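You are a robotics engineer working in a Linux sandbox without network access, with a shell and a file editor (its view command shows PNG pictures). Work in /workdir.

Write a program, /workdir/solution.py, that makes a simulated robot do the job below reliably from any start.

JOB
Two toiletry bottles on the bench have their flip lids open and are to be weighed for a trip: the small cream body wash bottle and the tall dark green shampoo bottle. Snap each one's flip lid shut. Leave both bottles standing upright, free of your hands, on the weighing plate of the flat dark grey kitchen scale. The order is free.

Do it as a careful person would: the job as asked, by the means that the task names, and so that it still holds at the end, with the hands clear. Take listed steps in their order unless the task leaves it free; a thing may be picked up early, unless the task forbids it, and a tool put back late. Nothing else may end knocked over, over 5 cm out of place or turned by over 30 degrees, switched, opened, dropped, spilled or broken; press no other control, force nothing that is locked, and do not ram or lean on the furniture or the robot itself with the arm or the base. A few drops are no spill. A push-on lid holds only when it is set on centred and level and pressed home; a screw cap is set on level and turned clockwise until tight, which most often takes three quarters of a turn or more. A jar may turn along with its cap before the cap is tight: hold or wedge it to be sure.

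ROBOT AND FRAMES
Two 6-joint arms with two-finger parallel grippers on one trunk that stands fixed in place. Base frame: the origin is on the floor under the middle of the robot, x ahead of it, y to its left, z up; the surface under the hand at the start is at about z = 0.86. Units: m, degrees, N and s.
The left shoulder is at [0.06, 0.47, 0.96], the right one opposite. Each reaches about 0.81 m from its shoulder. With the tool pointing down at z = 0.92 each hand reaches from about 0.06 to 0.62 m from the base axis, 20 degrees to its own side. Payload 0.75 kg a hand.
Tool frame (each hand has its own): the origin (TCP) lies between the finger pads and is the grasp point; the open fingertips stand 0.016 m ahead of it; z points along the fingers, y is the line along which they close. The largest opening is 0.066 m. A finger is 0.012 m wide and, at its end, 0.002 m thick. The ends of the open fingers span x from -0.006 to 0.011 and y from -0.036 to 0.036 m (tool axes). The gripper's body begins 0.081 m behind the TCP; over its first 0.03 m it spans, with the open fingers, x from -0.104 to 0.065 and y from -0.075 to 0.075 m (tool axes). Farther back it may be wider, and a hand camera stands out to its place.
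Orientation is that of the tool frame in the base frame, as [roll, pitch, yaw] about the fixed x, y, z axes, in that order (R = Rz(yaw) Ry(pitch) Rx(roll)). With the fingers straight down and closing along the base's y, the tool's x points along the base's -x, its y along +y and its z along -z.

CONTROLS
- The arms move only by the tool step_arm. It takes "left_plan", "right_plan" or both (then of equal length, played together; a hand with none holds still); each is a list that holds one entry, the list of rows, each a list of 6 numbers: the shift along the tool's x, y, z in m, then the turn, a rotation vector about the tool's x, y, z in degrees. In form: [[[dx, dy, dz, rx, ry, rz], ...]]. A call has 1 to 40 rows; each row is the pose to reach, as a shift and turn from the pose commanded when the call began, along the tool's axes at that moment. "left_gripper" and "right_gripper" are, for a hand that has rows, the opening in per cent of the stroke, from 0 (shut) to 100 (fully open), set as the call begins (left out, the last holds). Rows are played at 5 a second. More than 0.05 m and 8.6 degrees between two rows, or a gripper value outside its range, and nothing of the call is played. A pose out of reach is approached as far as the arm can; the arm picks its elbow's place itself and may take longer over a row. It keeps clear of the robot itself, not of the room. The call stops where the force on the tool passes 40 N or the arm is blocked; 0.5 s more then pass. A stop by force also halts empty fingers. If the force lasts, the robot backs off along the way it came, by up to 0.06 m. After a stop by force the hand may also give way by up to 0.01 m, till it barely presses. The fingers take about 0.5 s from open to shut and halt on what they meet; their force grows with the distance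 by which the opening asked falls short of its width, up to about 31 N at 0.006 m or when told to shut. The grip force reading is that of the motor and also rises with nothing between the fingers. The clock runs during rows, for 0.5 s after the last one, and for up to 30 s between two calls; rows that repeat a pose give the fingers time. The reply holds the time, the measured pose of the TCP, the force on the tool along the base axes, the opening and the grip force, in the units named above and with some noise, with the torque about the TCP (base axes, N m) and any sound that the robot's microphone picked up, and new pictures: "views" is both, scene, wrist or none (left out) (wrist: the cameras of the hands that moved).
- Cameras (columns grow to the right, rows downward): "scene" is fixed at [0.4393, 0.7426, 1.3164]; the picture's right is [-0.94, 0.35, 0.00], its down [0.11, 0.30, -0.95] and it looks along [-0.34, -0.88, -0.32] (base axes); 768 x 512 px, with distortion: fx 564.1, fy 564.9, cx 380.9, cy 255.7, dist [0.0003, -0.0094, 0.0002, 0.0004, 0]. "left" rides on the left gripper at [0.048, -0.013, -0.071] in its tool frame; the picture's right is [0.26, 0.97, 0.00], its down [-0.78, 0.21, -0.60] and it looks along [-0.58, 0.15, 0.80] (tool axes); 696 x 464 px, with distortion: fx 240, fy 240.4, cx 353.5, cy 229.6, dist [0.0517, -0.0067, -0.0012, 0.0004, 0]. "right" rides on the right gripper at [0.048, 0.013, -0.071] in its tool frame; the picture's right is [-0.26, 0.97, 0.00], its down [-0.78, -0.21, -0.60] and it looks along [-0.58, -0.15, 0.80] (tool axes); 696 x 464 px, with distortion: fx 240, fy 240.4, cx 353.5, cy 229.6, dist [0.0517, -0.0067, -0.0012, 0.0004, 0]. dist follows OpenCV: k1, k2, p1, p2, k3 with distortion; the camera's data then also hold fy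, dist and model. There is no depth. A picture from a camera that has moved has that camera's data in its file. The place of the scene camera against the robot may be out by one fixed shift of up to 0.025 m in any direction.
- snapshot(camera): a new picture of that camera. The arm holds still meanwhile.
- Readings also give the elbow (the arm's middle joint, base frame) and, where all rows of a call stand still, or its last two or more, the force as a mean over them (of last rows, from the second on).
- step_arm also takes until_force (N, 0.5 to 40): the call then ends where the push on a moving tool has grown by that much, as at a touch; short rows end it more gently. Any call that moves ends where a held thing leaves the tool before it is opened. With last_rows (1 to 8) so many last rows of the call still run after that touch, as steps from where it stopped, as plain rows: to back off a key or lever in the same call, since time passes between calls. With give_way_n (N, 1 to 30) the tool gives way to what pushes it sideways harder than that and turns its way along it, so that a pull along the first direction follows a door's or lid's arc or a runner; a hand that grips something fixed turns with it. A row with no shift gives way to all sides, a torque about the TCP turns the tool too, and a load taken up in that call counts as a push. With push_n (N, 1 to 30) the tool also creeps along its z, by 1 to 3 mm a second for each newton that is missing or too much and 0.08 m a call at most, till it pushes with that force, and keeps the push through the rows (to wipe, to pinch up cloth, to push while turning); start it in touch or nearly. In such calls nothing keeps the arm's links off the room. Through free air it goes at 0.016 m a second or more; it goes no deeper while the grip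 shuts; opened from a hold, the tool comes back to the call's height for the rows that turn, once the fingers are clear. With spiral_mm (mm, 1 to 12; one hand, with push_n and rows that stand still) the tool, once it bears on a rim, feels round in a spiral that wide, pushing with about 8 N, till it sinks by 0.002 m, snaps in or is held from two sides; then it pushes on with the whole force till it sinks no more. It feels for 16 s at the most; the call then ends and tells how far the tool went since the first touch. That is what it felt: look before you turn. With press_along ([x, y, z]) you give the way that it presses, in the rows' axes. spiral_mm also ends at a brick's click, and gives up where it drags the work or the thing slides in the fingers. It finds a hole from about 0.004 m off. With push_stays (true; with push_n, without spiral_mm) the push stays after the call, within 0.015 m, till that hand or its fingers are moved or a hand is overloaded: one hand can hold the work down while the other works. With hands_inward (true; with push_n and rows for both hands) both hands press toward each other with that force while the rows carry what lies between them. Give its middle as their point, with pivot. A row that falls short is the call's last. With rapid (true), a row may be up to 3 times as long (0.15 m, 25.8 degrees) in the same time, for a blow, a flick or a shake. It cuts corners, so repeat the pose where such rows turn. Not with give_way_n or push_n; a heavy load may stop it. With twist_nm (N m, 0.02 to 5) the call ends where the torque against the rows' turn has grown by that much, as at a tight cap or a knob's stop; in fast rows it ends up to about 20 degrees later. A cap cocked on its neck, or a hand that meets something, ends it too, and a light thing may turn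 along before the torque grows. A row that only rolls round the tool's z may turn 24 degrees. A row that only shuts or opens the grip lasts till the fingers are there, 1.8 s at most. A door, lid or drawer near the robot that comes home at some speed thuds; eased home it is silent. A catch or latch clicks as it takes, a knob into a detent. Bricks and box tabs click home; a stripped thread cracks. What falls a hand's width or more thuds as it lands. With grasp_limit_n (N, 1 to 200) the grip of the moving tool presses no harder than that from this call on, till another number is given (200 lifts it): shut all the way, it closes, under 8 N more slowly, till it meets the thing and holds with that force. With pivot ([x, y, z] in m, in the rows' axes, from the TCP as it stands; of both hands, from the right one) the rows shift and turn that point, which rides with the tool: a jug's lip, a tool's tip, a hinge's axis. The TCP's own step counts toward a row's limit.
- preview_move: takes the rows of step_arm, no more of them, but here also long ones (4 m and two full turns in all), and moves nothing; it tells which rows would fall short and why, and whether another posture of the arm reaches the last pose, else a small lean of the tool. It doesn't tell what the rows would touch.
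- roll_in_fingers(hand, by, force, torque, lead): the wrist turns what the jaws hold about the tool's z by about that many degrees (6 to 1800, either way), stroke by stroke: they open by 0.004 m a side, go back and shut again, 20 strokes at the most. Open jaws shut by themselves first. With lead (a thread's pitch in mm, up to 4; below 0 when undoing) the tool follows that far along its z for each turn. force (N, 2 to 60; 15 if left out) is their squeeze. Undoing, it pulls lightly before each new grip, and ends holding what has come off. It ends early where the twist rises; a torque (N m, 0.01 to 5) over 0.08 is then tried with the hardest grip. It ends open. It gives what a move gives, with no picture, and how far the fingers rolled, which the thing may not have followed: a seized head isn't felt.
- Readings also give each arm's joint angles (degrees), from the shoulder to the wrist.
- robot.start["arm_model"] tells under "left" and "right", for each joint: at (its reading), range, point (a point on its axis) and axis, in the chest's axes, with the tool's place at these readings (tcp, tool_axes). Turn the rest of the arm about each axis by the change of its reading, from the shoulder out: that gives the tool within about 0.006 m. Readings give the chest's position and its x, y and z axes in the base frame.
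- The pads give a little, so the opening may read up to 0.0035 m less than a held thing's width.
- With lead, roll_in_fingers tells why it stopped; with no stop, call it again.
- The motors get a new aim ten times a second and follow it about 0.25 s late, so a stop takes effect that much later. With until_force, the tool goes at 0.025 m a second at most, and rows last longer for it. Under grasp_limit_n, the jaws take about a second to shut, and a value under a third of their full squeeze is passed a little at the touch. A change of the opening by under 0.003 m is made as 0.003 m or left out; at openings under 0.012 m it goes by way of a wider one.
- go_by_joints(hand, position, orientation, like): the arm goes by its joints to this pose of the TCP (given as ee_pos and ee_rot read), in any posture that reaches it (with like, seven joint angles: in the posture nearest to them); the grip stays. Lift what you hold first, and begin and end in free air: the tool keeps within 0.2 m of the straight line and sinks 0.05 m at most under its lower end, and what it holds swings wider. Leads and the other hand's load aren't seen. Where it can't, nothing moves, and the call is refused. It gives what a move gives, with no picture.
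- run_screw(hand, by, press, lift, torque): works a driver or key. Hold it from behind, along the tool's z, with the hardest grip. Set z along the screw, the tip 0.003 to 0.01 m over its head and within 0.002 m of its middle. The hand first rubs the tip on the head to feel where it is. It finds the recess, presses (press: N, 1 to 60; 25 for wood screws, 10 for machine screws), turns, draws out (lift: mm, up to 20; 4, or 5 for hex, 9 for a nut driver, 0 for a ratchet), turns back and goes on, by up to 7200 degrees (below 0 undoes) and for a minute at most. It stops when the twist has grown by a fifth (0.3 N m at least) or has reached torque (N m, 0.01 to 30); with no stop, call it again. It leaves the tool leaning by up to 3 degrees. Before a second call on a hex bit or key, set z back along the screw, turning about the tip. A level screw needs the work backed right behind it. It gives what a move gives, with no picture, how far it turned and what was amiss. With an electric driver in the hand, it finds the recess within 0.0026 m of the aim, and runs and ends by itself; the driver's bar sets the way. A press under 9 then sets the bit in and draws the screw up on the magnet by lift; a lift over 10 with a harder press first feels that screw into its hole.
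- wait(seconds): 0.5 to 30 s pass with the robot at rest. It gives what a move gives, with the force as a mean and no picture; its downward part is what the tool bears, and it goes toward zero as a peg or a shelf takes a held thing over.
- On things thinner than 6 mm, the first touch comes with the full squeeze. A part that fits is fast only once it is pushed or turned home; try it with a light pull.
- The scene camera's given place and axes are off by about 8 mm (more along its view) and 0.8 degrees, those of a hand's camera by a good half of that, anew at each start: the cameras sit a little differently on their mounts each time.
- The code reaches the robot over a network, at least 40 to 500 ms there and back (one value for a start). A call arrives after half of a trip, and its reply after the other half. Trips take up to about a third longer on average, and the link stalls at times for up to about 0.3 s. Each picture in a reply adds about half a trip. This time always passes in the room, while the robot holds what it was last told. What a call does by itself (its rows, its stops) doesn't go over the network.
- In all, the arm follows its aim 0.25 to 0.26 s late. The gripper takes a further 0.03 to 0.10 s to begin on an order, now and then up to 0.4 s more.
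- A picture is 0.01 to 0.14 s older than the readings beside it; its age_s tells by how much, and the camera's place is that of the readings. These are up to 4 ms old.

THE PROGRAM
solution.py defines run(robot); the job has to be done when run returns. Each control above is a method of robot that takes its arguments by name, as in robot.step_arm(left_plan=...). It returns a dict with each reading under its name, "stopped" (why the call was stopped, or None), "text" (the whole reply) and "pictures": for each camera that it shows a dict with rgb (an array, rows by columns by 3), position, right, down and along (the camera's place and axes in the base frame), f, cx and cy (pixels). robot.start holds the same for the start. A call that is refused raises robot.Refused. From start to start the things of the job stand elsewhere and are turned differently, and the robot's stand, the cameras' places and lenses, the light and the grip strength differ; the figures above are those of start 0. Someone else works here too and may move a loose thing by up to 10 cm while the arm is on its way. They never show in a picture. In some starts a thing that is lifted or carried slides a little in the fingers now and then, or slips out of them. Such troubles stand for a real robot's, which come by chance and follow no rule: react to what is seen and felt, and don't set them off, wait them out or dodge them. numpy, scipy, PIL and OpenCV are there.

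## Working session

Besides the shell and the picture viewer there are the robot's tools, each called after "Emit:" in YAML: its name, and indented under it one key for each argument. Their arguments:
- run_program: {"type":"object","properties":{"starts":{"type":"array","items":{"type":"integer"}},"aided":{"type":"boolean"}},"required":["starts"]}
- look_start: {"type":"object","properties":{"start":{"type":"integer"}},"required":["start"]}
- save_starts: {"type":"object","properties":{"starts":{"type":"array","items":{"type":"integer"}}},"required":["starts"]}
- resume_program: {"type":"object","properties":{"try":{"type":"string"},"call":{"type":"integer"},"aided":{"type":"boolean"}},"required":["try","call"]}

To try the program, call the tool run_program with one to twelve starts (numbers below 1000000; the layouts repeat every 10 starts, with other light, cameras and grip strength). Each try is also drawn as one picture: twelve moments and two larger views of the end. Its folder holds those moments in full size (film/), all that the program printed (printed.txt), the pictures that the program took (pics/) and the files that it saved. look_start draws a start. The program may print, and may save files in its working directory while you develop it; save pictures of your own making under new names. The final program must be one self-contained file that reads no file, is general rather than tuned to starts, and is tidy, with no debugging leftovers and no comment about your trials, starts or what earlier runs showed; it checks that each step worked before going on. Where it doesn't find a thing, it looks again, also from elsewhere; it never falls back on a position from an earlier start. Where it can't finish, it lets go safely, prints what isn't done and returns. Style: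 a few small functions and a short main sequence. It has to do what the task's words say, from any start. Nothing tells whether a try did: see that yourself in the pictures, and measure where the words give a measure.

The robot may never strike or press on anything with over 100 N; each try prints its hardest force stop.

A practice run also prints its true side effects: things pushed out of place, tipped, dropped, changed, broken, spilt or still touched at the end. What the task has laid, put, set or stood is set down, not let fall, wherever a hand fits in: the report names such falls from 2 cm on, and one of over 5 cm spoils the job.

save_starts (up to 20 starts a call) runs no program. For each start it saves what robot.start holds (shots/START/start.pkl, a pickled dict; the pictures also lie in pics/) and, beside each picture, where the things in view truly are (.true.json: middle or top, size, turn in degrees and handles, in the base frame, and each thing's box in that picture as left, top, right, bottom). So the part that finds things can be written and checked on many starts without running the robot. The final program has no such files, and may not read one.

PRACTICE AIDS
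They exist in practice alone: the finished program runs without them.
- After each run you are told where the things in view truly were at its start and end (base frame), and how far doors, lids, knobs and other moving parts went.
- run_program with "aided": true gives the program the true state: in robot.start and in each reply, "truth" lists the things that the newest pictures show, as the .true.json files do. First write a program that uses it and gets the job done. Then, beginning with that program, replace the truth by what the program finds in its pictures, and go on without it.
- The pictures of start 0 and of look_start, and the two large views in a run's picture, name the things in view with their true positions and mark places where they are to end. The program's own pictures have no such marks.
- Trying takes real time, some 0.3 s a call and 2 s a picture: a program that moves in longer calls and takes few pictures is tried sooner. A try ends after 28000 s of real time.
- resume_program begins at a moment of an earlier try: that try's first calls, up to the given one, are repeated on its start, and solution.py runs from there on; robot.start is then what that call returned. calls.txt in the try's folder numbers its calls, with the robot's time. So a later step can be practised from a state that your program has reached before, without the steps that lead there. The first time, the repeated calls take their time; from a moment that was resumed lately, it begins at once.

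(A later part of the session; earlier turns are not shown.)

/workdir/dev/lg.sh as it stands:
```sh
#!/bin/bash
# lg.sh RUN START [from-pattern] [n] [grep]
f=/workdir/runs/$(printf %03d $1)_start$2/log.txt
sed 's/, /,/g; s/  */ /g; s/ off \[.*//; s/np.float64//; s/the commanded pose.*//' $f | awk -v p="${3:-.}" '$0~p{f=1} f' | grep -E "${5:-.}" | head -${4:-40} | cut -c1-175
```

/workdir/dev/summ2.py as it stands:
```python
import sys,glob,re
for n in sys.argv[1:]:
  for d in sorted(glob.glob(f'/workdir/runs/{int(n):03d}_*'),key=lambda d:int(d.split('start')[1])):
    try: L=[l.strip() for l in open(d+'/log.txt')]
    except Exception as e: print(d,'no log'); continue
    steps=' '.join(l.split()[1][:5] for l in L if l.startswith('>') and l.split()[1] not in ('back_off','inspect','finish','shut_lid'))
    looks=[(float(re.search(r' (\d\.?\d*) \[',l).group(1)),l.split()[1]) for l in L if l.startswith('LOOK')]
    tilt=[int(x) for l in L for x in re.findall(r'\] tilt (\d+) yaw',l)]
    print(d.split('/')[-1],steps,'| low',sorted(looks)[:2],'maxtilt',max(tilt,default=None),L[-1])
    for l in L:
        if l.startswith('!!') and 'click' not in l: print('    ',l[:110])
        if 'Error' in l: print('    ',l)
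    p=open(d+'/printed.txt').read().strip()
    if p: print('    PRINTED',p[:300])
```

Emit:
run_program:
  starts: [116,117,118,119,120,121,122,123]
  aided: true

```text
start 116: the program ran to its end; ended at 396 s after 157 calls; force stops 0; side effects: none; picture: runs/017_start116/film.png
truly, at the start (base frame, m): body wash bottle flip lid middle [0.524, 0.271, 1.002], turned to 110.0 degrees (shut 0.0, open 150.0); body wash bottle middle [0.527, 0.295, 0.923], turned 172.0 degrees; kitchen scale pan top [0.55, 0.022, 0.878], turned 180.0 degrees; shampoo bottle flip lid middle [0.608, -0.28, 1.072], turned to 110.0 degrees (shut 0.0, open 150.0); shampoo bottle middle [0.595, -0.3, 0.958], turned -33.0 degrees
truly, at the end (base frame, m): body wash bottle flip lid middle [0.523, 0.053, 1.009], turned to 0.0 degrees (shut 0.0, open 150.0); body wash bottle middle [0.523, 0.052, 0.941], turned -165.0 degrees; kitchen scale pan top [0.55, 0.022, 0.878], turned 180.0 degrees; shampoo bottle flip lid middle [0.608, -0.28, 1.072], turned to 110.0 degrees (shut 0.0, open 150.0); shampoo bottle middle [0.595, -0.3, 0.958], turned -33.0 degrees
truly, parts that move: body wash bottle flip lid turns from 0 (shut) to 150 (open) degrees: 110 at the start, 0 to 110 on the way, 0 at the end; shampoo bottle flip lid turns from 0 (shut) to 150 (open) degrees: 110 at the start, 110 to 110 on the way, 110 at the end; kitchen scale tare button slides from 0 (shut) to 2 (open) mm: -0 at the start, -0 to -0 on the way, -0 at the end; middle bench drawer slides from 0 (shut) to 360 (open) mm: 0 at the start, 0 to 0 on the way, 0 at the end; clothespin jaw turns from 0 (shut) to 14 (open) degrees: -0 at the start, -0 to -0 on the way, -0 at the end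; clothespin jaw turns from 0 (shut) to 14 (open) degrees: -0 at the start, -0 to -0 on the way, -0 at the end; clothespin jaw turns from 0 (shut) to 14 (open) degrees: -0 at the start, -0 to -0 on the way, -0 at the end; clothespin jaw turns from 0 (shut) to 14 (open) degrees: -0 at the start, -0 to -0 on the way, -0 at the end
SLIP body wash 0.001

start 117: the program ran to its end; ended at 496 s after 243 calls; force stops 0; side effects: none; picture: runs/017_start117/film.png
truly, at the start (base frame, m): body wash bottle flip lid middle [0.454, 0.334, 1.002], turned to 110.0 degrees (shut 0.0, open 150.0); body wash bottle middle [0.443, 0.312, 0.923], turned -26.0 degrees; kitchen scale pan top [0.45, 0.072, 0.878], turned 180.0 degrees; shampoo bottle flip lid middle [0.474, -0.036, 1.072], turned to 110.0 degrees (shut 0.0, open 150.0); shampoo bottle middle [0.473, -0.06, 0.958], turned -2.0 degrees; kitchen scale tare button middle [0.395, 0.176, 0.879], slid to -0.0 (shut 0.0, open 0.002); kitchen scale middle [0.45, 0.09, 0.869], turned 180.0 degrees; clothespin middle [0.583, -0.371, 0.869], turned -89.0 degrees; clothespin jaw middle [0.603, -0.372, 0.869], turned to -0.0 degrees (shut 0.0, open 14.0); clothespin middle [0.611, -0.375, 0.869], turned -88.0 degrees; clothespin middle [0.583, -0.28, 0.869], turned -86.0 degrees
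truly, at the end (base frame, m): body wash bottle flip lid middle [0.454, 0.334, 1.002], turned to 110.0 degrees (shut 0.0, open 150.0); body wash bottle middle [0.443, 0.312, 0.923], turned -26.0 degrees; kitchen scale pan top [0.45, 0.072, 0.878], turned -180.0 degrees; shampoo bottle flip lid middle [0.423, 0.049, 1.079], turned to 0.0 degrees (shut 0.0, open 150.0); shampoo bottle middle [0.423, 0.05, 0.976], turned -13.0 degrees; kitchen scale tare button middle [0.395, 0.176, 0.879], slid to -0.0 (shut 0.0, open 0.002)
truly, parts that move: body wash bottle flip lid turns from 0 (shut) to 150 (open) degrees: 110 at the start, 110 to 110 on the way, 110 at the end; shampoo bottle flip lid turns from 0 (shut) to 150 (open) degrees: 110 at the start, 0 to 110 on the way, 0 at the end; kitchen scale tare button slides from 0 (shut) to 2 (open) mm: -0 at the start, -0 to -0 on the way, -0 at the end; clothespin jaw turns from 0 (shut) to 14 (open) degrees: -0 at the start, -0 to -0 on the way, -0 at the end; middle bench drawer slides from 0 (shut) to 360 (open) mm: 0 at the start, 0 to 0 on the way, 0 at the end; clothespin jaw turns from 0 (shut) to 14 (open) degrees: -0 at the start, -0 to -0 on the way, -0 at the end; clothespin jaw turns from 0 (shut) to 14 (open) degrees: -0 at the start, -0 to -0 on the way, -0 at the end; clothespin jaw turns from 0 (shut) to 14 (open) degrees: -0 at the start, -0 to -0 on the way, -0 at the end
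SLIP shampoo -0.019

start 118: the program ran to its end; ended at 537 s after 273 calls; force stops 0; side effects: none; picture: runs/017_start118/film.png
truly, at the start (base frame, m): body wash bottle flip lid middle [0.459, 0.1, 1.002], turned to 110.0 degrees (shut 0.0, open 150.0); body wash bottle middle [0.469, 0.122, 0.923], turned 154.0 degrees; kitchen scale pan top [0.5, -0.128, 0.878], turned 180.0 degrees; shampoo bottle flip lid middle [0.464, -0.315, 1.072], turned to 110.0 degrees (shut 0.0, open 150.0); shampoo bottle middle [0.467, -0.291, 0.958], turned 174.0 degrees; kitchen scale tare button middle [0.445, -0.024, 0.879], slid to -0.0 (shut 0.0, open 0.002); kitchen scale middle [0.5, -0.11, 0.869], turned 180.0 degrees
truly, at the end (base frame, m): body wash bottle flip lid middle [0.47, -0.098, 1.009], turned to 0.1 degrees (shut 0.0, open 150.0); body wash bottle middle [0.47, -0.099, 0.941], turned -176.0 degrees; kitchen scale pan top [0.5, -0.128, 0.878], turned -180.0 degrees; shampoo bottle flip lid middle [0.464, -0.315, 1.072], turned to 110.0 degrees (shut 0.0, open 150.0); shampoo bottle middle [0.467, -0.291, 0.958], turned 174.0 degrees
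truly, parts that move: body wash bottle flip lid turns from 0 (shut) to 150 (open) degrees: 110 at the start, -0 to 110 on the way, 0.1 at the end; shampoo bottle flip lid turns from 0 (shut) to 150 (open) degrees: 110 at the start, 110 to 110 on the way, 110 at the end; kitchen scale tare button slides from 0 (shut) to 2 (open) mm: -0 at the start, -0 to -0 on the way, -0 at the end; middle bench drawer slides from 0 (shut) to 360 (open) mm: 0 at the start, 0 to 0 on the way, 0 at the end; clothespin jaw turns from 0 (shut) to 14 (open) degrees: -0 at the start, -0 to -0 on the way, -0 at the end; clothespin jaw turns from 0 (shut) to 14 (open) degrees: -0 at the start, -0 to -0 on the way, -0 at the end; clothespin jaw turns from 0 (shut) to 14 (open) degrees: -0 at the start, -0 to -0 on the way, -0 at the end
SLIP body wash -0.003

start 119: the program ran to its end; ended at 381 s after 179 calls; force stops 0; side effects: none; picture: runs/017_start119/film.png
truly, at the start (base frame, m): body wash bottle flip lid middle [0.501, 0.257, 1.002], turned to 110.0 degrees (shut 0.0, open 150.0); body wash bottle middle [0.522, 0.269, 0.923], turned 121.0 degrees; kitchen scale pan top [0.5, 0.072, 0.878], turned 180.0 degrees; shampoo bottle flip lid middle [0.512, -0.226, 1.072], turned to 110.0 degrees (shut 0.0, open 150.0); shampoo bottle middle [0.512, -0.202, 0.958], turned -180.0 degrees; kitchen scale tare button middle [0.445, 0.176, 0.879], slid to -0.0 (shut 0.0, open 0.002); clothespin jaw middle [0.625, -0.368, 0.869], turned to -0.0 degrees (shut 0.0, open 14.0)
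truly, at the end (base frame, m): body wash bottle flip lid middle [0.501, 0.257, 1.002], turned to 110.0 degrees (shut 0.0, open 150.0); body wash bottle middle [0.522, 0.269, 0.923], turned 121.0 degrees; kitchen scale pan top [0.5, 0.072, 0.878], turned 180.0 degrees; shampoo bottle flip lid middle [0.478, 0.046, 1.079], turned to 0.0 degrees (shut 0.0, open 150.0); shampoo bottle middle [0.478, 0.046, 0.976], turned 174.0 degrees; kitchen scale tare button middle [0.445, 0.176, 0.879], slid to -0.0 (shut 0.0, open 0.002)
truly, parts that move: body wash bottle flip lid turns from 0 (shut) to 150 (open) degrees: 110 at the start, 110 to 110 on the way, 110 at the end; shampoo bottle flip lid turns from 0 (shut) to 150 (open) degrees: 110 at the start, 0 to 110 on the way, 0 at the end; kitchen scale tare button slides from 0 (shut) to 2 (open) mm: -0 at the start, -0 to -0 on the way, -0 at the end; clothespin jaw turns from 0 (shut) to 14 (open) degrees: -0 at the start, -0 to -0 on the way, -0 at the end; middle bench drawer slides from 0 (shut) to 360 (open) mm: 0 at the start, 0 to 0 on the way, 0 at the end; clothespin jaw turns from 0 (shut) to 14 (open) degrees: -0 at the start, -0 to -0 on the way, -0 at the end; clothespin jaw turns from 0 (shut) to 14 (open) degrees: -0 at the start, -0 to -0 on the way, -0 at the end; clothespin jaw turns from 0 (shut) to 14 (open) degrees: -0 at the start, -0 to -0 on the way, -0 at the end
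SLIP shampoo -0.015

start 120: the program ran to its end; ended at 385 s after 173 calls; force stops 0; side effects: none; picture: runs/017_start120/film.png
truly, at the start (base frame, m): body wash bottle flip lid middle [0.314, 0.333, 1.002], turned to 110.0 degrees (shut 0.0, open 150.0); body wash bottle middle [0.32, 0.31, 0.923], turned 15.0 degrees; kitchen scale pan top [0.35, 0.072, 0.878], turned 180.0 degrees; shampoo bottle flip lid middle [0.334, -0.097, 1.072], turned to 110.0 degrees (shut 0.0, open 150.0); shampoo bottle middle [0.327, -0.074, 0.958], turned -162.0 degrees; kitchen scale tare button middle [0.295, 0.176, 0.879], slid to -0.0 (shut 0.0, open 0.002); clothespin jaw middle [0.475, -0.368, 0.869], turned to -0.0 degrees (shut 0.0, open 14.0); kitchen scale middle [0.35, 0.09, 0.869], turned 180.0 degrees; clothespin middle [0.483, -0.371, 0.869], turned -89.0 degrees; clothespin jaw middle [0.503, -0.372, 0.869], turned to -0.0 degrees (shut 0.0, open 14.0); clothespin middle [0.511, -0.375, 0.869], turned -88.0 degrees; clothespin jaw middle [0.531, -0.367, 0.869], turned to -0.0 degrees (shut 0.0, open 14.0); clothespin jaw middle [0.475, -0.277, 0.869], turned to -0.0 degrees (shut 0.0, open 14.0); clothespin middle [0.539, -0.37, 0.869], turned -87.0 degrees; clothespin middle [0.483, -0.28, 0.869], turned -86.0 degrees; peg tray middle [0.53, -0.325, 0.872], turned -90.0 degrees
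truly, at the end (base frame, m): body wash bottle flip lid middle [0.384, 0.103, 1.009], turned to 0.0 degrees (shut 0.0, open 150.0); body wash bottle middle [0.384, 0.104, 0.941], turned 6.0 degrees; kitchen scale pan top [0.35, 0.072, 0.878], turned 180.0 degrees; shampoo bottle flip lid middle [0.334, -0.097, 1.072], turned to 110.0 degrees (shut 0.0, open 150.0); shampoo bottle middle [0.327, -0.074, 0.958], turned -162.0 degrees; kitchen scale tare button middle [0.295, 0.176, 0.879], slid to -0.0 (shut 0.0, open 0.002)
truly, parts that move: body wash bottle flip lid turns from 0 (shut) to 150 (open) degrees: 110 at the start, -0 to 110 on the way, 0 at the end; shampoo bottle flip lid turns from 0 (shut) to 150 (open) degrees: 110 at the start, 110 to 110 on the way, 110 at the end; kitchen scale tare button slides from 0 (shut) to 2 (open) mm: -0 at the start, -0 to -0 on the way, -0 at the end; clothespin jaw turns from 0 (shut) to 14 (open) degrees: -0 at the start, -0 to -0 on the way, -0 at the end; clothespin jaw turns from 0 (shut) to 14 (open) degrees: -0 at the start, -0 to -0 on the way, -0 at the end; clothespin jaw turns from 0 (shut) to 14 (open) degrees: -0 at the start, -0 to -0 on the way, -0 at the end; clothespin jaw turns from 0 (shut) to 14 (open) degrees: -0 at the start, -0 to -0 on the way, -0 at the end; clothespin jaw turns from 0 (shut) to 14 (open) degrees: -0 at the start, -0 to -0 on the way, -0 at the end
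SLIP body wash -0.002

start 121: the program ran to its end; ended at 696 s after 260 calls; force stops 0; side effects: shampoo tipped; shampoo was dropped, not set down; shampoo bottle was let fall 10 cm into its place; picture: runs/017_start121/film.png
truly, at the start (base frame, m): body wash bottle flip lid middle [0.353, 0.393, 1.002], turned to 110.0 degrees (shut 0.0, open 150.0); body wash bottle middle [0.331, 0.402, 0.923], turned -111.0 degrees; kitchen scale pan top [0.4, 0.122, 0.878], turned 180.0 degrees; shampoo bottle flip lid middle [0.341, -0.058, 1.072], turned to 110.0 degrees (shut 0.0, open 150.0); shampoo bottle middle [0.365, -0.058, 0.958], turned 89.0 degrees; kitchen scale tare button middle [0.345, 0.226, 0.879], slid to -0.0 (shut 0.0, open 0.002); kitchen scale middle [0.4, 0.14, 0.869], turned 180.0 degrees; clothespin middle [0.533, -0.321, 0.869], turned -89.0 degrees; clothespin jaw middle [0.553, -0.322, 0.869], turned to -0.0 degrees (shut 0.0, open 14.0); clothespin middle [0.561, -0.325, 0.869], turned -88.0 degrees; clothespin jaw middle [0.581, -0.317, 0.869], turned to -0.0 degrees (shut 0.0, open 14.0); clothespin middle [0.589, -0.32, 0.869], turned -87.0 degrees; clothespin jaw middle [0.609, -0.32, 0.869], turned to -0.0 degrees (shut 0.0, open 14.0); peg tray middle [0.58, -0.275, 0.872], turned -90.0 degrees
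truly, at the end (base frame, m): body wash bottle flip lid middle [0.353, 0.393, 1.002], turned to 110.0 degrees (shut 0.0, open 150.0); body wash bottle middle [0.331, 0.402, 0.923], turned -111.0 degrees; kitchen scale pan top [0.4, 0.122, 0.878], turned 180.0 degrees; shampoo bottle flip lid middle [0.371, -0.222, 0.893], turned to 0.0 degrees (shut 0.0, open 150.0); shampoo bottle middle [0.372, -0.12, 0.893], turned 179.0 degrees; kitchen scale tare button middle [0.345, 0.226, 0.879], slid to -0.0 (shut 0.0, open 0.002); kitchen scale middle [0.4, 0.14, 0.869], turned 180.0 degrees
truly, parts that move: body wash bottle flip lid turns from 0 (shut) to 150 (open) degrees: 110 at the start, 110 to 110 on the way, 110 at the end; shampoo bottle flip lid turns from 0 (shut) to 150 (open) degrees: 110 at the start, 0 to 110 on the way, 0 at the end; kitchen scale tare button slides from 0 (shut) to 2 (open) mm: -0 at the start, -0 to -0 on the way, -0 at the end; clothespin jaw turns from 0 (shut) to 14 (open) degrees: -0 at the start, -0 to -0 on the way, -0 at the end; clothespin jaw turns from 0 (shut) to 14 (open) degrees: -0 at the start, -0 to -0 on the way, -0 at the end; clothespin jaw turns from 0 (shut) to 14 (open) degrees: -0 at the start, -0 to -0 on the way, -0 at the end; clothespin jaw turns from 0 (shut) to 14 (open) degrees: -0 at the start, -0 to -0 on the way, -0 at the end; clothespin jaw turns from 0 (shut) to 14 (open) degrees: -0 at the start, -0 to -0 on the way, -0 at the end
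SLIP shampoo -0.01
Not done: test (the shampoo could not be stood up)

start 122: the program ran to its end; ended at 375 s after 207 calls; force stops 0; side effects: none; picture: runs/017_start122/film.png
truly, at the start (base frame, m): body wash bottle flip lid middle [0.403, 0.31, 1.002], turned to 110.0 degrees (shut 0.0, open 150.0); body wash bottle middle [0.379, 0.313, 0.923], turned -97.0 degrees; kitchen scale pan top [0.4, 0.072, 0.878], turned 180.0 degrees; shampoo bottle flip lid middle [0.354, -0.094, 1.072], turned to 110.0 degrees (shut 0.0, open 150.0); shampoo bottle middle [0.338, -0.076, 0.958], turned -138.0 degrees; kitchen scale tare button middle [0.345, 0.176, 0.879], slid to -0.0 (shut 0.0, open 0.002); kitchen scale middle [0.4, 0.09, 0.869], turned 180.0 degrees; clothespin jaw middle [0.525, -0.368, 0.869], turned to -0.0 degrees (shut 0.0, open 14.0); clothespin middle [0.533, -0.371, 0.869], turned -89.0 degrees; clothespin jaw middle [0.553, -0.372, 0.869], turned to -0.0 degrees (shut 0.0, open 14.0); clothespin middle [0.561, -0.375, 0.869], turned -88.0 degrees; clothespin jaw middle [0.581, -0.367, 0.869], turned to -0.0 degrees (shut 0.0, open 14.0); clothespin middle [0.533, -0.28, 0.869], turned -86.0 degrees; clothespin middle [0.589, -0.37, 0.869], turned -87.0 degrees; peg tray middle [0.58, -0.325, 0.872], turned -90.0 degrees; clothespin jaw middle [0.553, -0.272, 0.869], turned to -0.0 degrees (shut 0.0, open 14.0)
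truly, at the end (base frame, m): body wash bottle flip lid middle [0.403, 0.31, 1.002], turned to 110.0 degrees (shut 0.0, open 150.0); body wash bottle middle [0.379, 0.313, 0.923], turned -97.0 degrees; kitchen scale pan top [0.4, 0.072, 0.878], turned -180.0 degrees; shampoo bottle flip lid middle [0.378, 0.047, 1.079], turned to 0.0 degrees (shut 0.0, open 150.0); shampoo bottle middle [0.378, 0.047, 0.976], turned -175.0 degrees; kitchen scale tare button middle [0.345, 0.176, 0.879], slid to -0.0 (shut 0.0, open 0.002)
truly, parts that move: body wash bottle flip lid turns from 0 (shut) to 150 (open) degrees: 110 at the start, 110 to 110 on the way, 110 at the end; shampoo bottle flip lid turns from 0 (shut) to 150 (open) degrees: 110 at the start, -0 to 110 on the way, 0 at the end; kitchen scale tare button slides from 0 (shut) to 2 (open) mm: -0 at the start, -0 to -0 on the way, -0 at the end; clothespin jaw turns from 0 (shut) to 14 (open) degrees: -0 at the start, -0 to -0 on the way, -0 at the end; clothespin jaw turns from 0 (shut) to 14 (open) degrees: -0 at the start, -0 to -0 on the way, -0 at the end; clothespin jaw turns from 0 (shut) to 14 (open) degrees: -0 at the start, -0 to -0 on the way, -0 at the end; clothespin jaw turns from 0 (shut) to 14 (open) degrees: -0 at the start, -0 to -0 on the way, -0 at the end; clothespin jaw turns from 0 (shut) to 14 (open) degrees: -0 at the start, -0 to -0 on the way, -0 at the end
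SLIP shampoo -0.023

start 123: the program ran to its end; ended at 352 s after 179 calls; force stops 0; side effects: none; picture: runs/017_start123/film.png
truly, at the start (base frame, m): body wash bottle flip lid middle [0.389, 0.384, 1.002], turned to 110.0 degrees (shut 0.0, open 150.0); body wash bottle middle [0.413, 0.382, 0.923], turned 85.0 degrees; kitchen scale pan top [0.4, 0.172, 0.878], turned 180.0 degrees; shampoo bottle flip lid middle [0.386, -0.117, 1.072], turned to 110.0 degrees (shut 0.0, open 150.0); shampoo bottle middle [0.408, -0.108, 0.958], turned 112.0 degrees; kitchen scale tare button middle [0.345, 0.276, 0.879], slid to -0.0 (shut 0.0, open 0.002); kitchen scale middle [0.4, 0.19, 0.869], turned 180.0 degrees; clothespin jaw middle [0.525, -0.268, 0.869], turned to -0.0 degrees (shut 0.0, open 14.0); clothespin middle [0.533, -0.271, 0.869], turned -89.0 degrees; clothespin jaw middle [0.553, -0.272, 0.869], turned to -0.0 degrees (shut 0.0, open 14.0); clothespin middle [0.561, -0.275, 0.869], turned -88.0 degrees
truly, at the end (base frame, m): body wash bottle flip lid middle [0.435, 0.2, 1.009], turned to -0.0 degrees (shut 0.0, open 150.0); body wash bottle middle [0.435, 0.2, 0.941], turned 19.0 degrees; kitchen scale pan top [0.4, 0.172, 0.878], turned 180.0 degrees; shampoo bottle flip lid middle [0.386, -0.117, 1.072], turned to 110.0 degrees (shut 0.0, open 150.0); shampoo bottle middle [0.408, -0.108, 0.958], turned 112.0 degrees; kitchen scale tare button middle [0.345, 0.276, 0.879], slid to -0.0 (shut 0.0, open 0.002); kitchen scale middle [0.4, 0.19, 0.869], turned 180.0 degrees
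truly, parts that move: body wash bottle flip lid turns from 0 (shut) to 150 (open) degrees: 110 at the start, 0 to 110 on the way, -0 at the end; shampoo bottle flip lid turns from 0 (shut) to 150 (open) degrees: 110 at the start, 110 to 110 on the way, 110 at the end; kitchen scale tare button slides from 0 (shut) to 2 (open) mm: -0 at the start, -0 to -0 on the way, -0 at the end; clothespin jaw turns from 0 (shut) to 14 (open) degrees: -0 at the start, -0 to -0 on the way, -0 at the end; clothespin jaw turns from 0 (shut) to 14 (open) degrees: -0 at the start, -0 to -0 on the way, -0 at the end; clothespin jaw turns from 0 (shut) to 14 (open) degrees: -0 at the start, -0 to -0 on the way, -0 at the end; clothespin jaw turns from 0 (shut) to 14 (open) degrees: -0 at the start, -0 to -0 on the way, -0 at the end; clothespin jaw turns from 0 (shut) to 14 (open) degrees: -0 at the start, -0 to -0 on the way, -0 at the end
SLIP body wash -0.0
```

```bash
cd /workdir/dev
python summ2.py 17; ./lg.sh 17 121 "> has_fallen" 400 "^ *(>|LOOK|grip|!!|axes)" | cut -c1-165 | head -70
```

```text
017_start116 disco disco disco appro raise weigh appro trans has_f stand appro weigh appro trans | low [(0.0, '32'), (0.0, '33')] maxtilt 90 END real 413 cpu 89
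    PRINTED SLIP body wash 0.001
017_start117 disco disco disco appro raise weigh appro trans has_f stand appro has_f stand appro has_f stand appro weigh appro trans | low [(0.0, '29'), (0.0, '30')] maxtilt 90 END real 496 cpu 113
    PRINTED SLIP shampoo -0.019
017_start118 disco disco disco appro raise weigh appro trans has_f stand appro has_f stand appro has_f stand appro weigh appro trans | low [(0.0, '28'), (0.0, '29')] maxtilt 90 END real 545 cpu 120
    PRINTED SLIP body wash -0.003
017_start119 disco disco disco appro raise press weigh appro trans has_f stand appro weigh appro trans | low [(0.0, '31'), (0.0, '32')] maxtilt 90 END real 394 cpu 71
    PRINTED SLIP shampoo -0.015
017_start120 disco disco disco appro raise press weigh appro trans has_f stand appro weigh appro trans | low [(0.0, '29'), (0.0, '30')] maxtilt 99 END real 455 cpu 101
    PRINTED SLIP body wash -0.002
017_start121 disco disco disco appro raise weigh appro trans has_f stand appro has_f stand appro has_f stand appro has_f stand appro | low [(0.0, '29'), (0.0, '30')] maxtilt 90 END real 774 cpu 296
    PRINTED SLIP shampoo -0.01
Not done: test (the shampoo could not be stood up)
017_start122 disco disco disco appro raise press weigh appro trans has_f stand appro weigh appro trans | low [(0.0, '30'), (0.0, '31')] maxtilt 90 END real 400 cpu 77
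    PRINTED SLIP shampoo -0.023
017_start123 disco disco disco appro raise weigh appro trans weigh appro trans has_f stand appro weigh appro trans | low [(0.0, '37'), (0.0, '38')] maxtilt 90 END real 402 cpu 76
     !! left 132.9 stopped in row 7 (left hand): the held thing left the tool; the commanded pose is now the measur
    PRINTED SLIP body wash -0.0
 > has_fallen shampoo
 > inspect fallen shampoo
 LOOK 34 r fallen shampoo 0 [0.3309,-0.0022,0.8852] tilt [0.0,0.0] yaw 0 lid 0.0 | T [0.37,-0.12] [0.855,0.932] tilt 90 yaw 268 lid 0.0
 LOOK 35 r fallen shampoo 0.31 [0.3589,-0.2081,0.9031] tilt [-2.7,-1.4] yaw 264 lid 0.0 | T [0.37,-0.12] [0.855,0.932] tilt 90 yaw 268 lid 0.0
 LOOK 36 r fallen shampoo 0.34 [0.3673,-0.2128,0.8864] tilt [3.4,3.4] yaw 273 lid 0.0 | T [0.37,-0.12] [0.855,0.932] tilt 90 yaw 268 lid 0.0
 > stand_up shampoo
 > approach fallen shampoo
 axes swing,pitch,roll [53.0,50.0,0.0] lean -0.0 hinge rel -180 strain 0.0
 LOOK 37 r fallen shampoo 0.29 [0.3643,-0.21,0.8962] tilt [3.3,1.3] yaw 273 lid 0.0 | T [0.37,-0.12] [0.855,0.932] tilt 90 yaw 268 lid 0.0
 LOOK 38 r fallen shampoo 0.27 [0.3627,-0.2105,0.8941] tilt [1.6,0.2] yaw 272 lid 0.0 | T [0.37,-0.12] [0.855,0.932] tilt 90 yaw 268 lid 0.0
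 LOOK 39 r fallen shampoo 0.29 [0.3612,-0.2126,0.8929] tilt [1.3,0.9] yaw 272 lid 0.0 | T [0.37,-0.12] [0.855,0.932] tilt 90 yaw 268 lid 0.0
 LOOK 40 r fallen shampoo 0.27 [0.3609,-0.1838,0.8899] tilt [-4.4,4.3] yaw 266 lid 0.0 | T [0.37,-0.12] [0.855,0.932] tilt 90 yaw 268 lid 0.0
 grip 0.066 0.066 0.0 T [0.37,-0.12] [0.855,0.932] tilt 90 yaw 268 lid 0.0
 > inspect shampoo
 LOOK 41 r shampoo 0 [0.3764,0.0379,1.057] tilt [0.0,0.0] yaw 266 lid 0.0 | T [0.37,-0.12] [0.855,0.932] tilt 90 yaw 268 lid 0.0
 LOOK 42 r shampoo 0 [0.3764,0.0379,1.057] tilt [0.0,0.0] yaw 266 lid 0.0 | T [0.37,-0.12] [0.855,0.932] tilt 90 yaw 268 lid 0.0
 LOOK 43 r shampoo 0 [0.3764,0.0379,1.057] tilt [0.0,0.0] yaw 266 lid 0.0 | T [0.37,-0.12] [0.855,0.932] tilt 90 yaw 268 lid 0.0
 LOOK 44 r shampoo 0 [0.3764,0.0379,1.057] tilt [0.0,0.0] yaw 266 lid 0.0 | T [0.37,-0.12] [0.855,0.932] tilt 90 yaw 268 lid 0.0
 > has_fallen shampoo
 > inspect fallen shampoo
 LOOK 45 r fallen shampoo 0 [0.3394,-0.0215,0.8852] tilt [0.0,0.0] yaw 0 lid 0.0 | T [0.37,-0.12] [0.855,0.932] tilt 90 yaw 268 lid 0.0
 LOOK 46 r fallen shampoo 0.31 [0.3606,-0.207,0.904] tilt [-2.7,-1.8] yaw 263 lid 0.0 | T [0.37,-0.12] [0.855,0.932] tilt 90 yaw 268 lid 0.0
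 LOOK 47 r fallen shampoo 0.34 [0.3683,-0.2099,0.8861] tilt [3.5,3.0] yaw 274 lid 0.0 | T [0.37,-0.12] [0.855,0.932] tilt 90 yaw 268 lid 0.0
 > stand_up shampoo
 > approach fallen shampoo
 axes swing,pitch,roll [53.0,50.0,-0.0] lean -0.0 hinge rel -180 strain 0.0
 LOOK 48 r fallen shampoo 0.29 [0.362,-0.2087,0.8909] tilt [5.6,-0.9] yaw 259 lid 0.0 | T [0.37,-0.12] [0.855,0.932] tilt 90 yaw 268 lid 0.0
 LOOK 49 r fallen shampoo 0.24 [0.3625,-0.195,0.8935] tilt [-1.2,-0.4] yaw 263 lid 0.0 | T [0.37,-0.12] [0.855,0.932] tilt 90 yaw 268 lid 0.0
 LOOK 50 r fallen shampoo 0.27 [0.3608,-0.2117,0.8908] tilt [0.9,3.0] yaw 271 lid 0.0 | T [0.37,-0.12] [0.855,0.932] tilt 90 yaw 268 lid 0.0
 LOOK 51 r fallen shampoo 0.28 [0.3611,-0.184,0.8882] tilt [-4.9,4.7] yaw 267 lid 0.0 | T [0.37,-0.12] [0.855,0.932] tilt 90 yaw 268 lid 0.0
 grip 0.066 0.066 0.1 T [0.37,-0.12] [0.855,0.932] tilt 90 yaw 268 lid 0.0
 > inspect shampoo
 LOOK 52 r shampoo 0 [0.3746,0.0378,1.057] tilt [0.0,0.0] yaw 267 lid 0.0 | T [0.37,-0.12] [0.855,0.932] tilt 90 yaw 268 lid 0.0
 LOOK 53 r shampoo 0 [0.3746,0.0378,1.057] tilt [0.0,0.0] yaw 267 lid 0.0 | T [0.37,-0.12] [0.855,0.932] tilt 90 yaw 268 lid 0.0
 LOOK 54 r shampoo 0 [0.3746,0.0378,1.057] tilt [0.0,0.0] yaw 267 lid 0.0 | T [0.37,-0.12] [0.855,0.932] tilt 90 yaw 268 lid 0.0
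 LOOK 55 r shampoo 0 [0.3746,0.0378,1.057] tilt [0.0,0.0] yaw 267 lid 0.0 | T [0.37,-0.12] [0.855,0.932] tilt 90 yaw 268 lid 0.0
 > has_fallen shampoo
 > inspect fallen shampoo
 LOOK 56 r fallen shampoo 0 [0.3378,-0.0217,0.8852] tilt [0.0,0.0] yaw 0 lid 0.0 | T [0.37,-0.12] [0.855,0.932] tilt 90 yaw 268 lid 0.0
 LOOK 57 r fallen shampoo 0.32 [0.3617,-0.2051,0.903] tilt [-2.4,-2.3] yaw 263 lid 0.0 | T [0.37,-0.12] [0.855,0.932] tilt 90 yaw 268 lid 0.0
 LOOK 58 r fallen shampoo 0.33 [0.3695,-0.2088,0.8869] tilt [3.3,2.9] yaw 274 lid 0.0 | T [0.37,-0.12] [0.855,0.932] tilt 90 yaw 268 lid 0.0
 > stand_up shampoo
 > approach fallen shampoo
 axes swing,pitch,roll [53.0,50.0,0.0] lean -0.0 hinge rel -180 strain 0.0
 LOOK 59 r fallen shampoo 0.29 [0.3623,-0.2116,0.8914] tilt [1.6,-0.2] yaw 272 lid 0.0 | T [0.37,-0.12] [0.855,0.932] tilt 90 yaw 268 lid 0.0
 LOOK 60 r fallen shampoo 0.26 [0.3602,-0.2128,0.8896] tilt [0.9,0.5] yaw 271 lid 0.0 | T [0.37,-0.12] [0.855,0.932] tilt 90 yaw 268 lid 0.0
 LOOK 61 r fallen shampoo 0.26 [0.3591,-0.2141,0.8885] tilt [0.7,0.6] yaw 271 lid 0.0 | T [0.37,-0.12] [0.855,0.932] tilt 90 yaw 268 lid 0.0
 LOOK 62 r fallen shampoo 0.24 [0.3582,-0.1946,0.889] tilt [1.0,-1.8] yaw 263 lid 0.0 | T [0.37,-0.12] [0.855,0.932] tilt 90 yaw 268 lid 0.0
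 grip 0.066 0.066 0.1 T [0.37,-0.12] [0.855,0.932] tilt 90 yaw 268 lid 0.0
 > inspect shampoo
 LOOK 63 r shampoo 0 [0.3838,0.0261,1.057] tilt [0.0,0.0] yaw 263 lid 0.0 | T [0.37,-0.12] [0.855,0.932] tilt 90 yaw 268 lid 0.0
 LOOK 64 r shampoo 0 [0.3838,0.0261,1.057] tilt [0.0,0.0] yaw 263 lid 0.0 | T [0.37,-0.12] [0.855,0.932] tilt 90 yaw 268 lid 0.0
 LOOK 65 r shampoo 0 [0.3838,0.0261,1.057] tilt [0.0,0.0] yaw 263 lid 0.0 | T [0.37,-0.12] [0.855,0.932] tilt 90 yaw 268 lid 0.0
 LOOK 66 r shampoo 0 [0.3838,0.0261,1.057] tilt [0.0,0.0] yaw 263 lid 0.0 | T [0.37,-0.12] [0.855,0.932] tilt 90 yaw 268 lid 0.0
 > has_fallen shampoo
 > inspect fallen shampoo
 LOOK 67 r fallen shampoo 0 [0.3455,-0.0325,0.8852] tilt [0.0,0.0] yaw 0 lid 0.0 | T [0.37,-0.12] [0.855,0.932] tilt 90 yaw 268 lid 0.0
 LOOK 68 r fallen shampoo 0.31 [0.3629,-0.2074,0.903] tilt [-2.0,-1.9] yaw 263 lid 0.0 | T [0.37,-0.12] [0.855,0.932] tilt 90 yaw 268 lid 0.0
 LOOK 69 r fallen shampoo 0.34 [0.3713,-0.2113,0.8866] tilt [3.3,2.7] yaw 273 lid 0.0 | T [0.37,-0.12] [0.855,0.932] tilt 90 yaw 268 lid 0.0
 > stand_up shampoo
 > approach fallen shampoo
 axes swing,pitch,roll [54.0,50.0,0.0] lean -0.0 hinge rel -180 strain 0.0
 LOOK 70 r fallen shampoo 0.29 [0.3608,-0.214,0.8887] tilt [1.1,0.4] yaw 271 lid 0.0 | T [0.37,-0.12] [0.855,0.932] tilt 90 yaw 268 lid 0.0
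 LOOK 71 r fallen shampoo 0.23 [0.3607,-0.1986,0.89] tilt [-2.1,-1.0] yaw 262 lid 0.0 | T [0.37,-0.12] [0.855,0.932] tilt 90 yaw 268 lid 0.0
 axes swing,pitch,roll [40.0,50.0,0.0] lean -0.0 hinge rel -180 strain 0.0
 LOOK 72 r fallen shampoo 0.25 [0.3623,-0.2175,0.8882] tilt [5.2,1.6] yaw 280 lid 0.0 | T [0.37,-0.12] [0.855,0.932] tilt 90 yaw 268 lid 0.0
 LOOK 73 r fallen shampoo 0.27 [0.3613,-0.214,0.8843] tilt [8.5,3.3] yaw 278 lid 0.0 | T [0.37,-0.12] [0.855,0.932] tilt 90 yaw 268 lid 0.0
 LOOK 74 r fallen shampoo 0.26 [0.3604,-0.2041,0.89] tilt [-2.6,0.6] yaw 258 lid 0.0 | T [0.37,-0.12] [0.855,0.932] tilt 90 yaw 268 lid 0.0
 LOOK 75 r fallen shampoo 0.26 [0.3604,-0.2023,0.8894] tilt [-5.5,-3.1] yaw 258 lid 0.0 | T [0.37,-0.12] [0.855,0.932] tilt 90 yaw 268 lid 0.0
 LOOK 76 r fallen shampoo 0.31 [0.361,-0.2019,0.8889] tilt [0.0,-1.5] yaw 259 lid 0.0 | T [0.37,-0.12] [0.855,0.932] tilt 90 yaw 268 lid 0.0
```

```bash
cd /workdir/dev; for s in 117 118; do echo == $s; ./lg.sh 17 $s "> has_fallen" 400 "^ *(> stand|LOOK.*fallen|grip|!!|axes)" | cut -c1-150 | sed 's/fallen //; s/ lid 0.0//g' | head -32; done
```

```text
== 117
 LOOK 34 r shampoo 0 [0.4076,-0.07,0.8852] tilt [0.0,0.0] yaw 0 | T [0.465,-0.169] [0.856,0.914] tilt 90 yaw 89 lid -0.0
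 LOOK 35 r shampoo 0.42 [0.4606,-0.2694,0.8891] tilt [-2.6,8.1] yaw 267 | T [0.465,-0.169] [0.856,0.914] tilt 90 yaw 89 lid -0.0
 LOOK 36 r shampoo 0.42 [0.4632,-0.2722,0.8841] tilt [-0.4,4.7] yaw 268 | T [0.465,-0.169] [0.856,0.914] tilt 90 yaw 89 lid -0.0
 > stand_up shampoo
 axes swing,pitch,roll [62.0,50.0,0.0] lean -0.0 hinge rel -180 strain 0.0
 LOOK 37 r shampoo 0.45 [0.4617,-0.266,0.8846] tilt [0.1,3.9] yaw 270 | T [0.465,-0.169] [0.856,0.914] tilt 90 yaw 89 lid -0.0
 LOOK 38 r shampoo 0.42 [0.462,-0.2652,0.8843] tilt [0.1,7.6] yaw 270 | T [0.465,-0.169] [0.856,0.914] tilt 90 yaw 89 lid -0.0
 LOOK 39 r shampoo 0.43 [0.4617,-0.2652,0.8843] tilt [1.5,1.5] yaw 270 | T [0.465,-0.169] [0.856,0.914] tilt 90 yaw 89 lid -0.0
 LOOK 40 r shampoo 0.46 [0.4619,-0.265,0.8842] tilt [0.3,5.2] yaw 270 | T [0.465,-0.169] [0.856,0.914] tilt 90 yaw 89 lid -0.0
 LOOK 41 r shampoo 0.46 [0.462,-0.265,0.8843] tilt [0.2,6.1] yaw 270 | T [0.465,-0.169] [0.856,0.914] tilt 90 yaw 89 lid -0.0
 grip 0 0.031 6.5 T [0.465,-0.169] [0.856,0.914] tilt 90 yaw 89 lid -0.0
 grip 0.066 0.0661 0.1 T [0.457,-0.172] [0.856,0.914] tilt 90 yaw 83
 LOOK 46 r shampoo 0.46 [0.4483,-0.265,0.8776] tilt [0.9,3.1] yaw 264 | T [0.457,-0.172] [0.856,0.914] tilt 90 yaw 83
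 LOOK 47 r shampoo 0.46 [0.4505,-0.2659,0.875] tilt [2.4,0.1] yaw 264 | T [0.457,-0.172] [0.856,0.914] tilt 90 yaw 83
 > stand_up shampoo
 axes swing,pitch,roll [56.0,50.0,0.0] lean -0.0 hinge rel -180 strain 0.0
 LOOK 48 r shampoo 0.44 [0.4463,-0.2668,0.8859] tilt [-0.8,2.5] yaw 264 | T [0.457,-0.172] [0.856,0.914] tilt 90 yaw 83
 LOOK 49 r shampoo 0.45 [0.4466,-0.2661,0.8851] tilt [1.8,3.9] yaw 264 | T [0.457,-0.172] [0.856,0.914] tilt 90 yaw 83
 LOOK 50 r shampoo 0.41 [0.4462,-0.266,0.8849] tilt [1.6,3.7] yaw 264 | T [0.457,-0.172] [0.856,0.914] tilt 90 yaw 83
 LOOK 51 r shampoo 0.45 [0.4466,-0.2661,0.8848] tilt [0.6,5.1] yaw 264 | T [0.457,-0.172] [0.856,0.914] tilt 90 yaw 83
 LOOK 52 r shampoo 0.47 [0.4465,-0.2663,0.8846] tilt [0.9,5.5] yaw 264 | T [0.457,-0.172] [0.856,0.914] tilt 90 yaw 83
 grip 0 0.0308 6.8 T [0.458,-0.172] [0.856,0.914] tilt 90 yaw 83 lid -0.0
 grip 0.066 0.0661 0.1 T [0.435,-0.169] [0.856,0.914] tilt 90 yaw 71 lid -0.0
 LOOK 57 r shampoo 0 [0.4203,-0.0956,0.8852] tilt [0.0,0.0] yaw 0 | T [0.435,-0.169] [0.856,0.914] tilt 90 yaw 71 lid -0.0
 LOOK 58 r shampoo 0.5 [0.4095,-0.259,0.8812] tilt [1.9,3.2] yaw 252 | T [0.435,-0.169] [0.856,0.914] tilt 90 yaw 71 lid -0.0
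 LOOK 59 r shampoo 0.48 [0.4072,-0.2601,0.8839] tilt [1.9,4.8] yaw 252 | T [0.435,-0.169] [0.856,0.914] tilt 90 yaw 71 lid -0.0
 > stand_up shampoo
 axes swing,pitch,roll [41.0,50.0,-0.0] lean 0.0 hinge rel -180 strain 0.0
 LOOK 60 r shampoo 0.45 [0.4052,-0.2597,0.8867] tilt [1.3,3.5] yaw 253 | T [0.435,-0.169] [0.856,0.914] tilt 90 yaw 71 lid -0.0
 LOOK 61 r shampoo 0.47 [0.4047,-0.2595,0.8858] tilt [2.1,6.6] yaw 253 | T [0.435,-0.169] [0.856,0.914] tilt 90 yaw 71 lid -0.0
 LOOK 62 r shampoo 0.48 [0.4044,-0.2602,0.8859] tilt [2.0,6.6] yaw 253 | T [0.435,-0.169] [0.856,0.914] tilt 90 yaw 71 lid -0.0
 LOOK 63 r shampoo 0.42 [0.4048,-0.26,0.8854] tilt [2.1,6.0] yaw 253 | T [0.435,-0.169] [0.856,0.914] tilt 90 yaw 71 lid -0.0
== 118
 LOOK 33 l body wash 0.32 [0.425,0.1305,0.8803] tilt [0.4,-0.7] yaw 97 | T [0.438,0.071] [0.86,0.898] tilt 90 yaw 277
 LOOK 34 l body wash 0.27 [0.4286,0.1317,0.8657] tilt [-8.3,-0.5] yaw 94 | T [0.438,0.071] [0.86,0.898] tilt 90 yaw 277
 > stand_up body wash
 axes swing,pitch,roll [-43.0,50.0,0.0] lean 0.0 hinge rel -180 strain 0.0
 LOOK 35 l body wash 0.39 [0.4238,0.1324,0.8799] tilt [0.7,-0.6] yaw 97 | T [0.438,0.071] [0.86,0.898] tilt 90 yaw 277
 LOOK 36 l body wash 0.44 [0.4244,0.1322,0.8798] tilt [0.7,0.2] yaw 97 | T [0.438,0.071] [0.86,0.898] tilt 90 yaw 277
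 LOOK 37 l body wash 0.42 [0.4249,0.132,0.8798] tilt [0.7,0.1] yaw 97 | T [0.438,0.071] [0.86,0.898] tilt 90 yaw 277
 LOOK 38 l body wash 0.42 [0.4256,0.1308,0.8787] tilt [0.5,-0.3] yaw 97 | T [0.438,0.071] [0.86,0.898] tilt 90 yaw 277
 LOOK 39 l body wash 0.28 [0.4257,0.1297,0.8781] tilt [0.4,-0.6] yaw 97 | T [0.438,0.071] [0.86,0.898] tilt 90 yaw 277
 grip 0 0.031 6.3 T [0.439,0.07] [0.86,0.898] tilt 90 yaw 275
 grip 0.066 0.0659 0.1 T [0.45,0.085] [0.86,0.898] tilt 90 yaw 270
 LOOK 44 l body wash 0 [0.3996,0.0402,0.8785] tilt [0.0,0.0] yaw 0 | T [0.45,0.085] [0.86,0.898] tilt 90 yaw 270
 LOOK 45 l body wash 0.4 [0.4397,0.1528,0.8906] tilt [-2.8,5.8] yaw 89 | T [0.45,0.085] [0.86,0.898] tilt 90 yaw 270
 LOOK 46 l body wash 0.3 [0.4467,0.1458,0.8699] tilt [-5.8,0.5] yaw 90 | T [0.45,0.085] [0.86,0.898] tilt 90 yaw 270
 > stand_up body wash
 axes swing,pitch,roll [-50.0,50.0,0.0] lean -0.0 hinge rel -180 strain 0.0
 LOOK 47 l body wash 0.42 [0.4453,0.1457,0.8804] tilt [0.8,0.5] yaw 90 | T [0.45,0.085] [0.86,0.898] tilt 90 yaw 270
 LOOK 48 l body wash 0.42 [0.4458,0.145,0.8796] tilt [0.6,-0.5] yaw 90 | T [0.45,0.085] [0.86,0.898] tilt 90 yaw 270
 LOOK 49 l body wash 0.46 [0.446,0.1448,0.8795] tilt [0.5,-0.5] yaw 90 | T [0.45,0.085] [0.86,0.898] tilt 90 yaw 270
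 LOOK 50 l body wash 0.41 [0.4462,0.1441,0.8788] tilt [0.5,-0.3] yaw 90 | T [0.45,0.085] [0.86,0.898] tilt 90 yaw 270
 LOOK 51 l body wash 0.37 [0.4463,0.1431,0.8781] tilt [0.3,-0.8] yaw 90 | T [0.45,0.085] [0.86,0.898] tilt 90 yaw 270
 grip 0 0.0307 6.8 T [0.45,0.084] [0.86,0.898] tilt 90 yaw 270 lid 0.3
 grip 0.066 0.0656 0.1 T [0.453,0.094] [0.86,0.898] tilt 90 yaw 272
 LOOK 56 l body wash 0.29 [0.4603,0.0335,0.8926] tilt [1.9,0.1] yaw 291 | T [0.453,0.094] [0.86,0.898] tilt 90 yaw 272
 LOOK 57 l body wash 0.43 [0.443,0.1609,0.8889] tilt [-3.7,7.1] yaw 91 | T [0.453,0.094] [0.86,0.898] tilt 90 yaw 272
 > stand_up body wash
 axes swing,pitch,roll [-50.0,50.0,-0.0] lean -0.0 hinge rel -180 strain 0.0
 LOOK 58 l body wash 0.44 [0.4473,0.1551,0.8806] tilt [0.6,0.3] yaw 92 | T [0.453,0.094] [0.86,0.898] tilt 90 yaw 272
 LOOK 59 l body wash 0.42 [0.4479,0.1541,0.8793] tilt [0.4,0.1] yaw 92 | T [0.453,0.094] [0.86,0.898] tilt 90 yaw 272
 LOOK 60 l body wash 0.43 [0.4482,0.1542,0.8794] tilt [0.4,-0.1] yaw 92 | T [0.453,0.094] [0.86,0.898] tilt 90 yaw 272
 LOOK 61 l body wash 0.39 [0.4479,0.1534,0.8786] tilt [0.4,-0.3] yaw 92 | T [0.453,0.094] [0.86,0.898] tilt 90 yaw 272
 LOOK 62 l body wash 0.36 [0.4476,0.1523,0.8774] tilt [0.1,-1.1] yaw 92 | T [0.453,0.094] [0.86,0.898] tilt 90 yaw 272
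```

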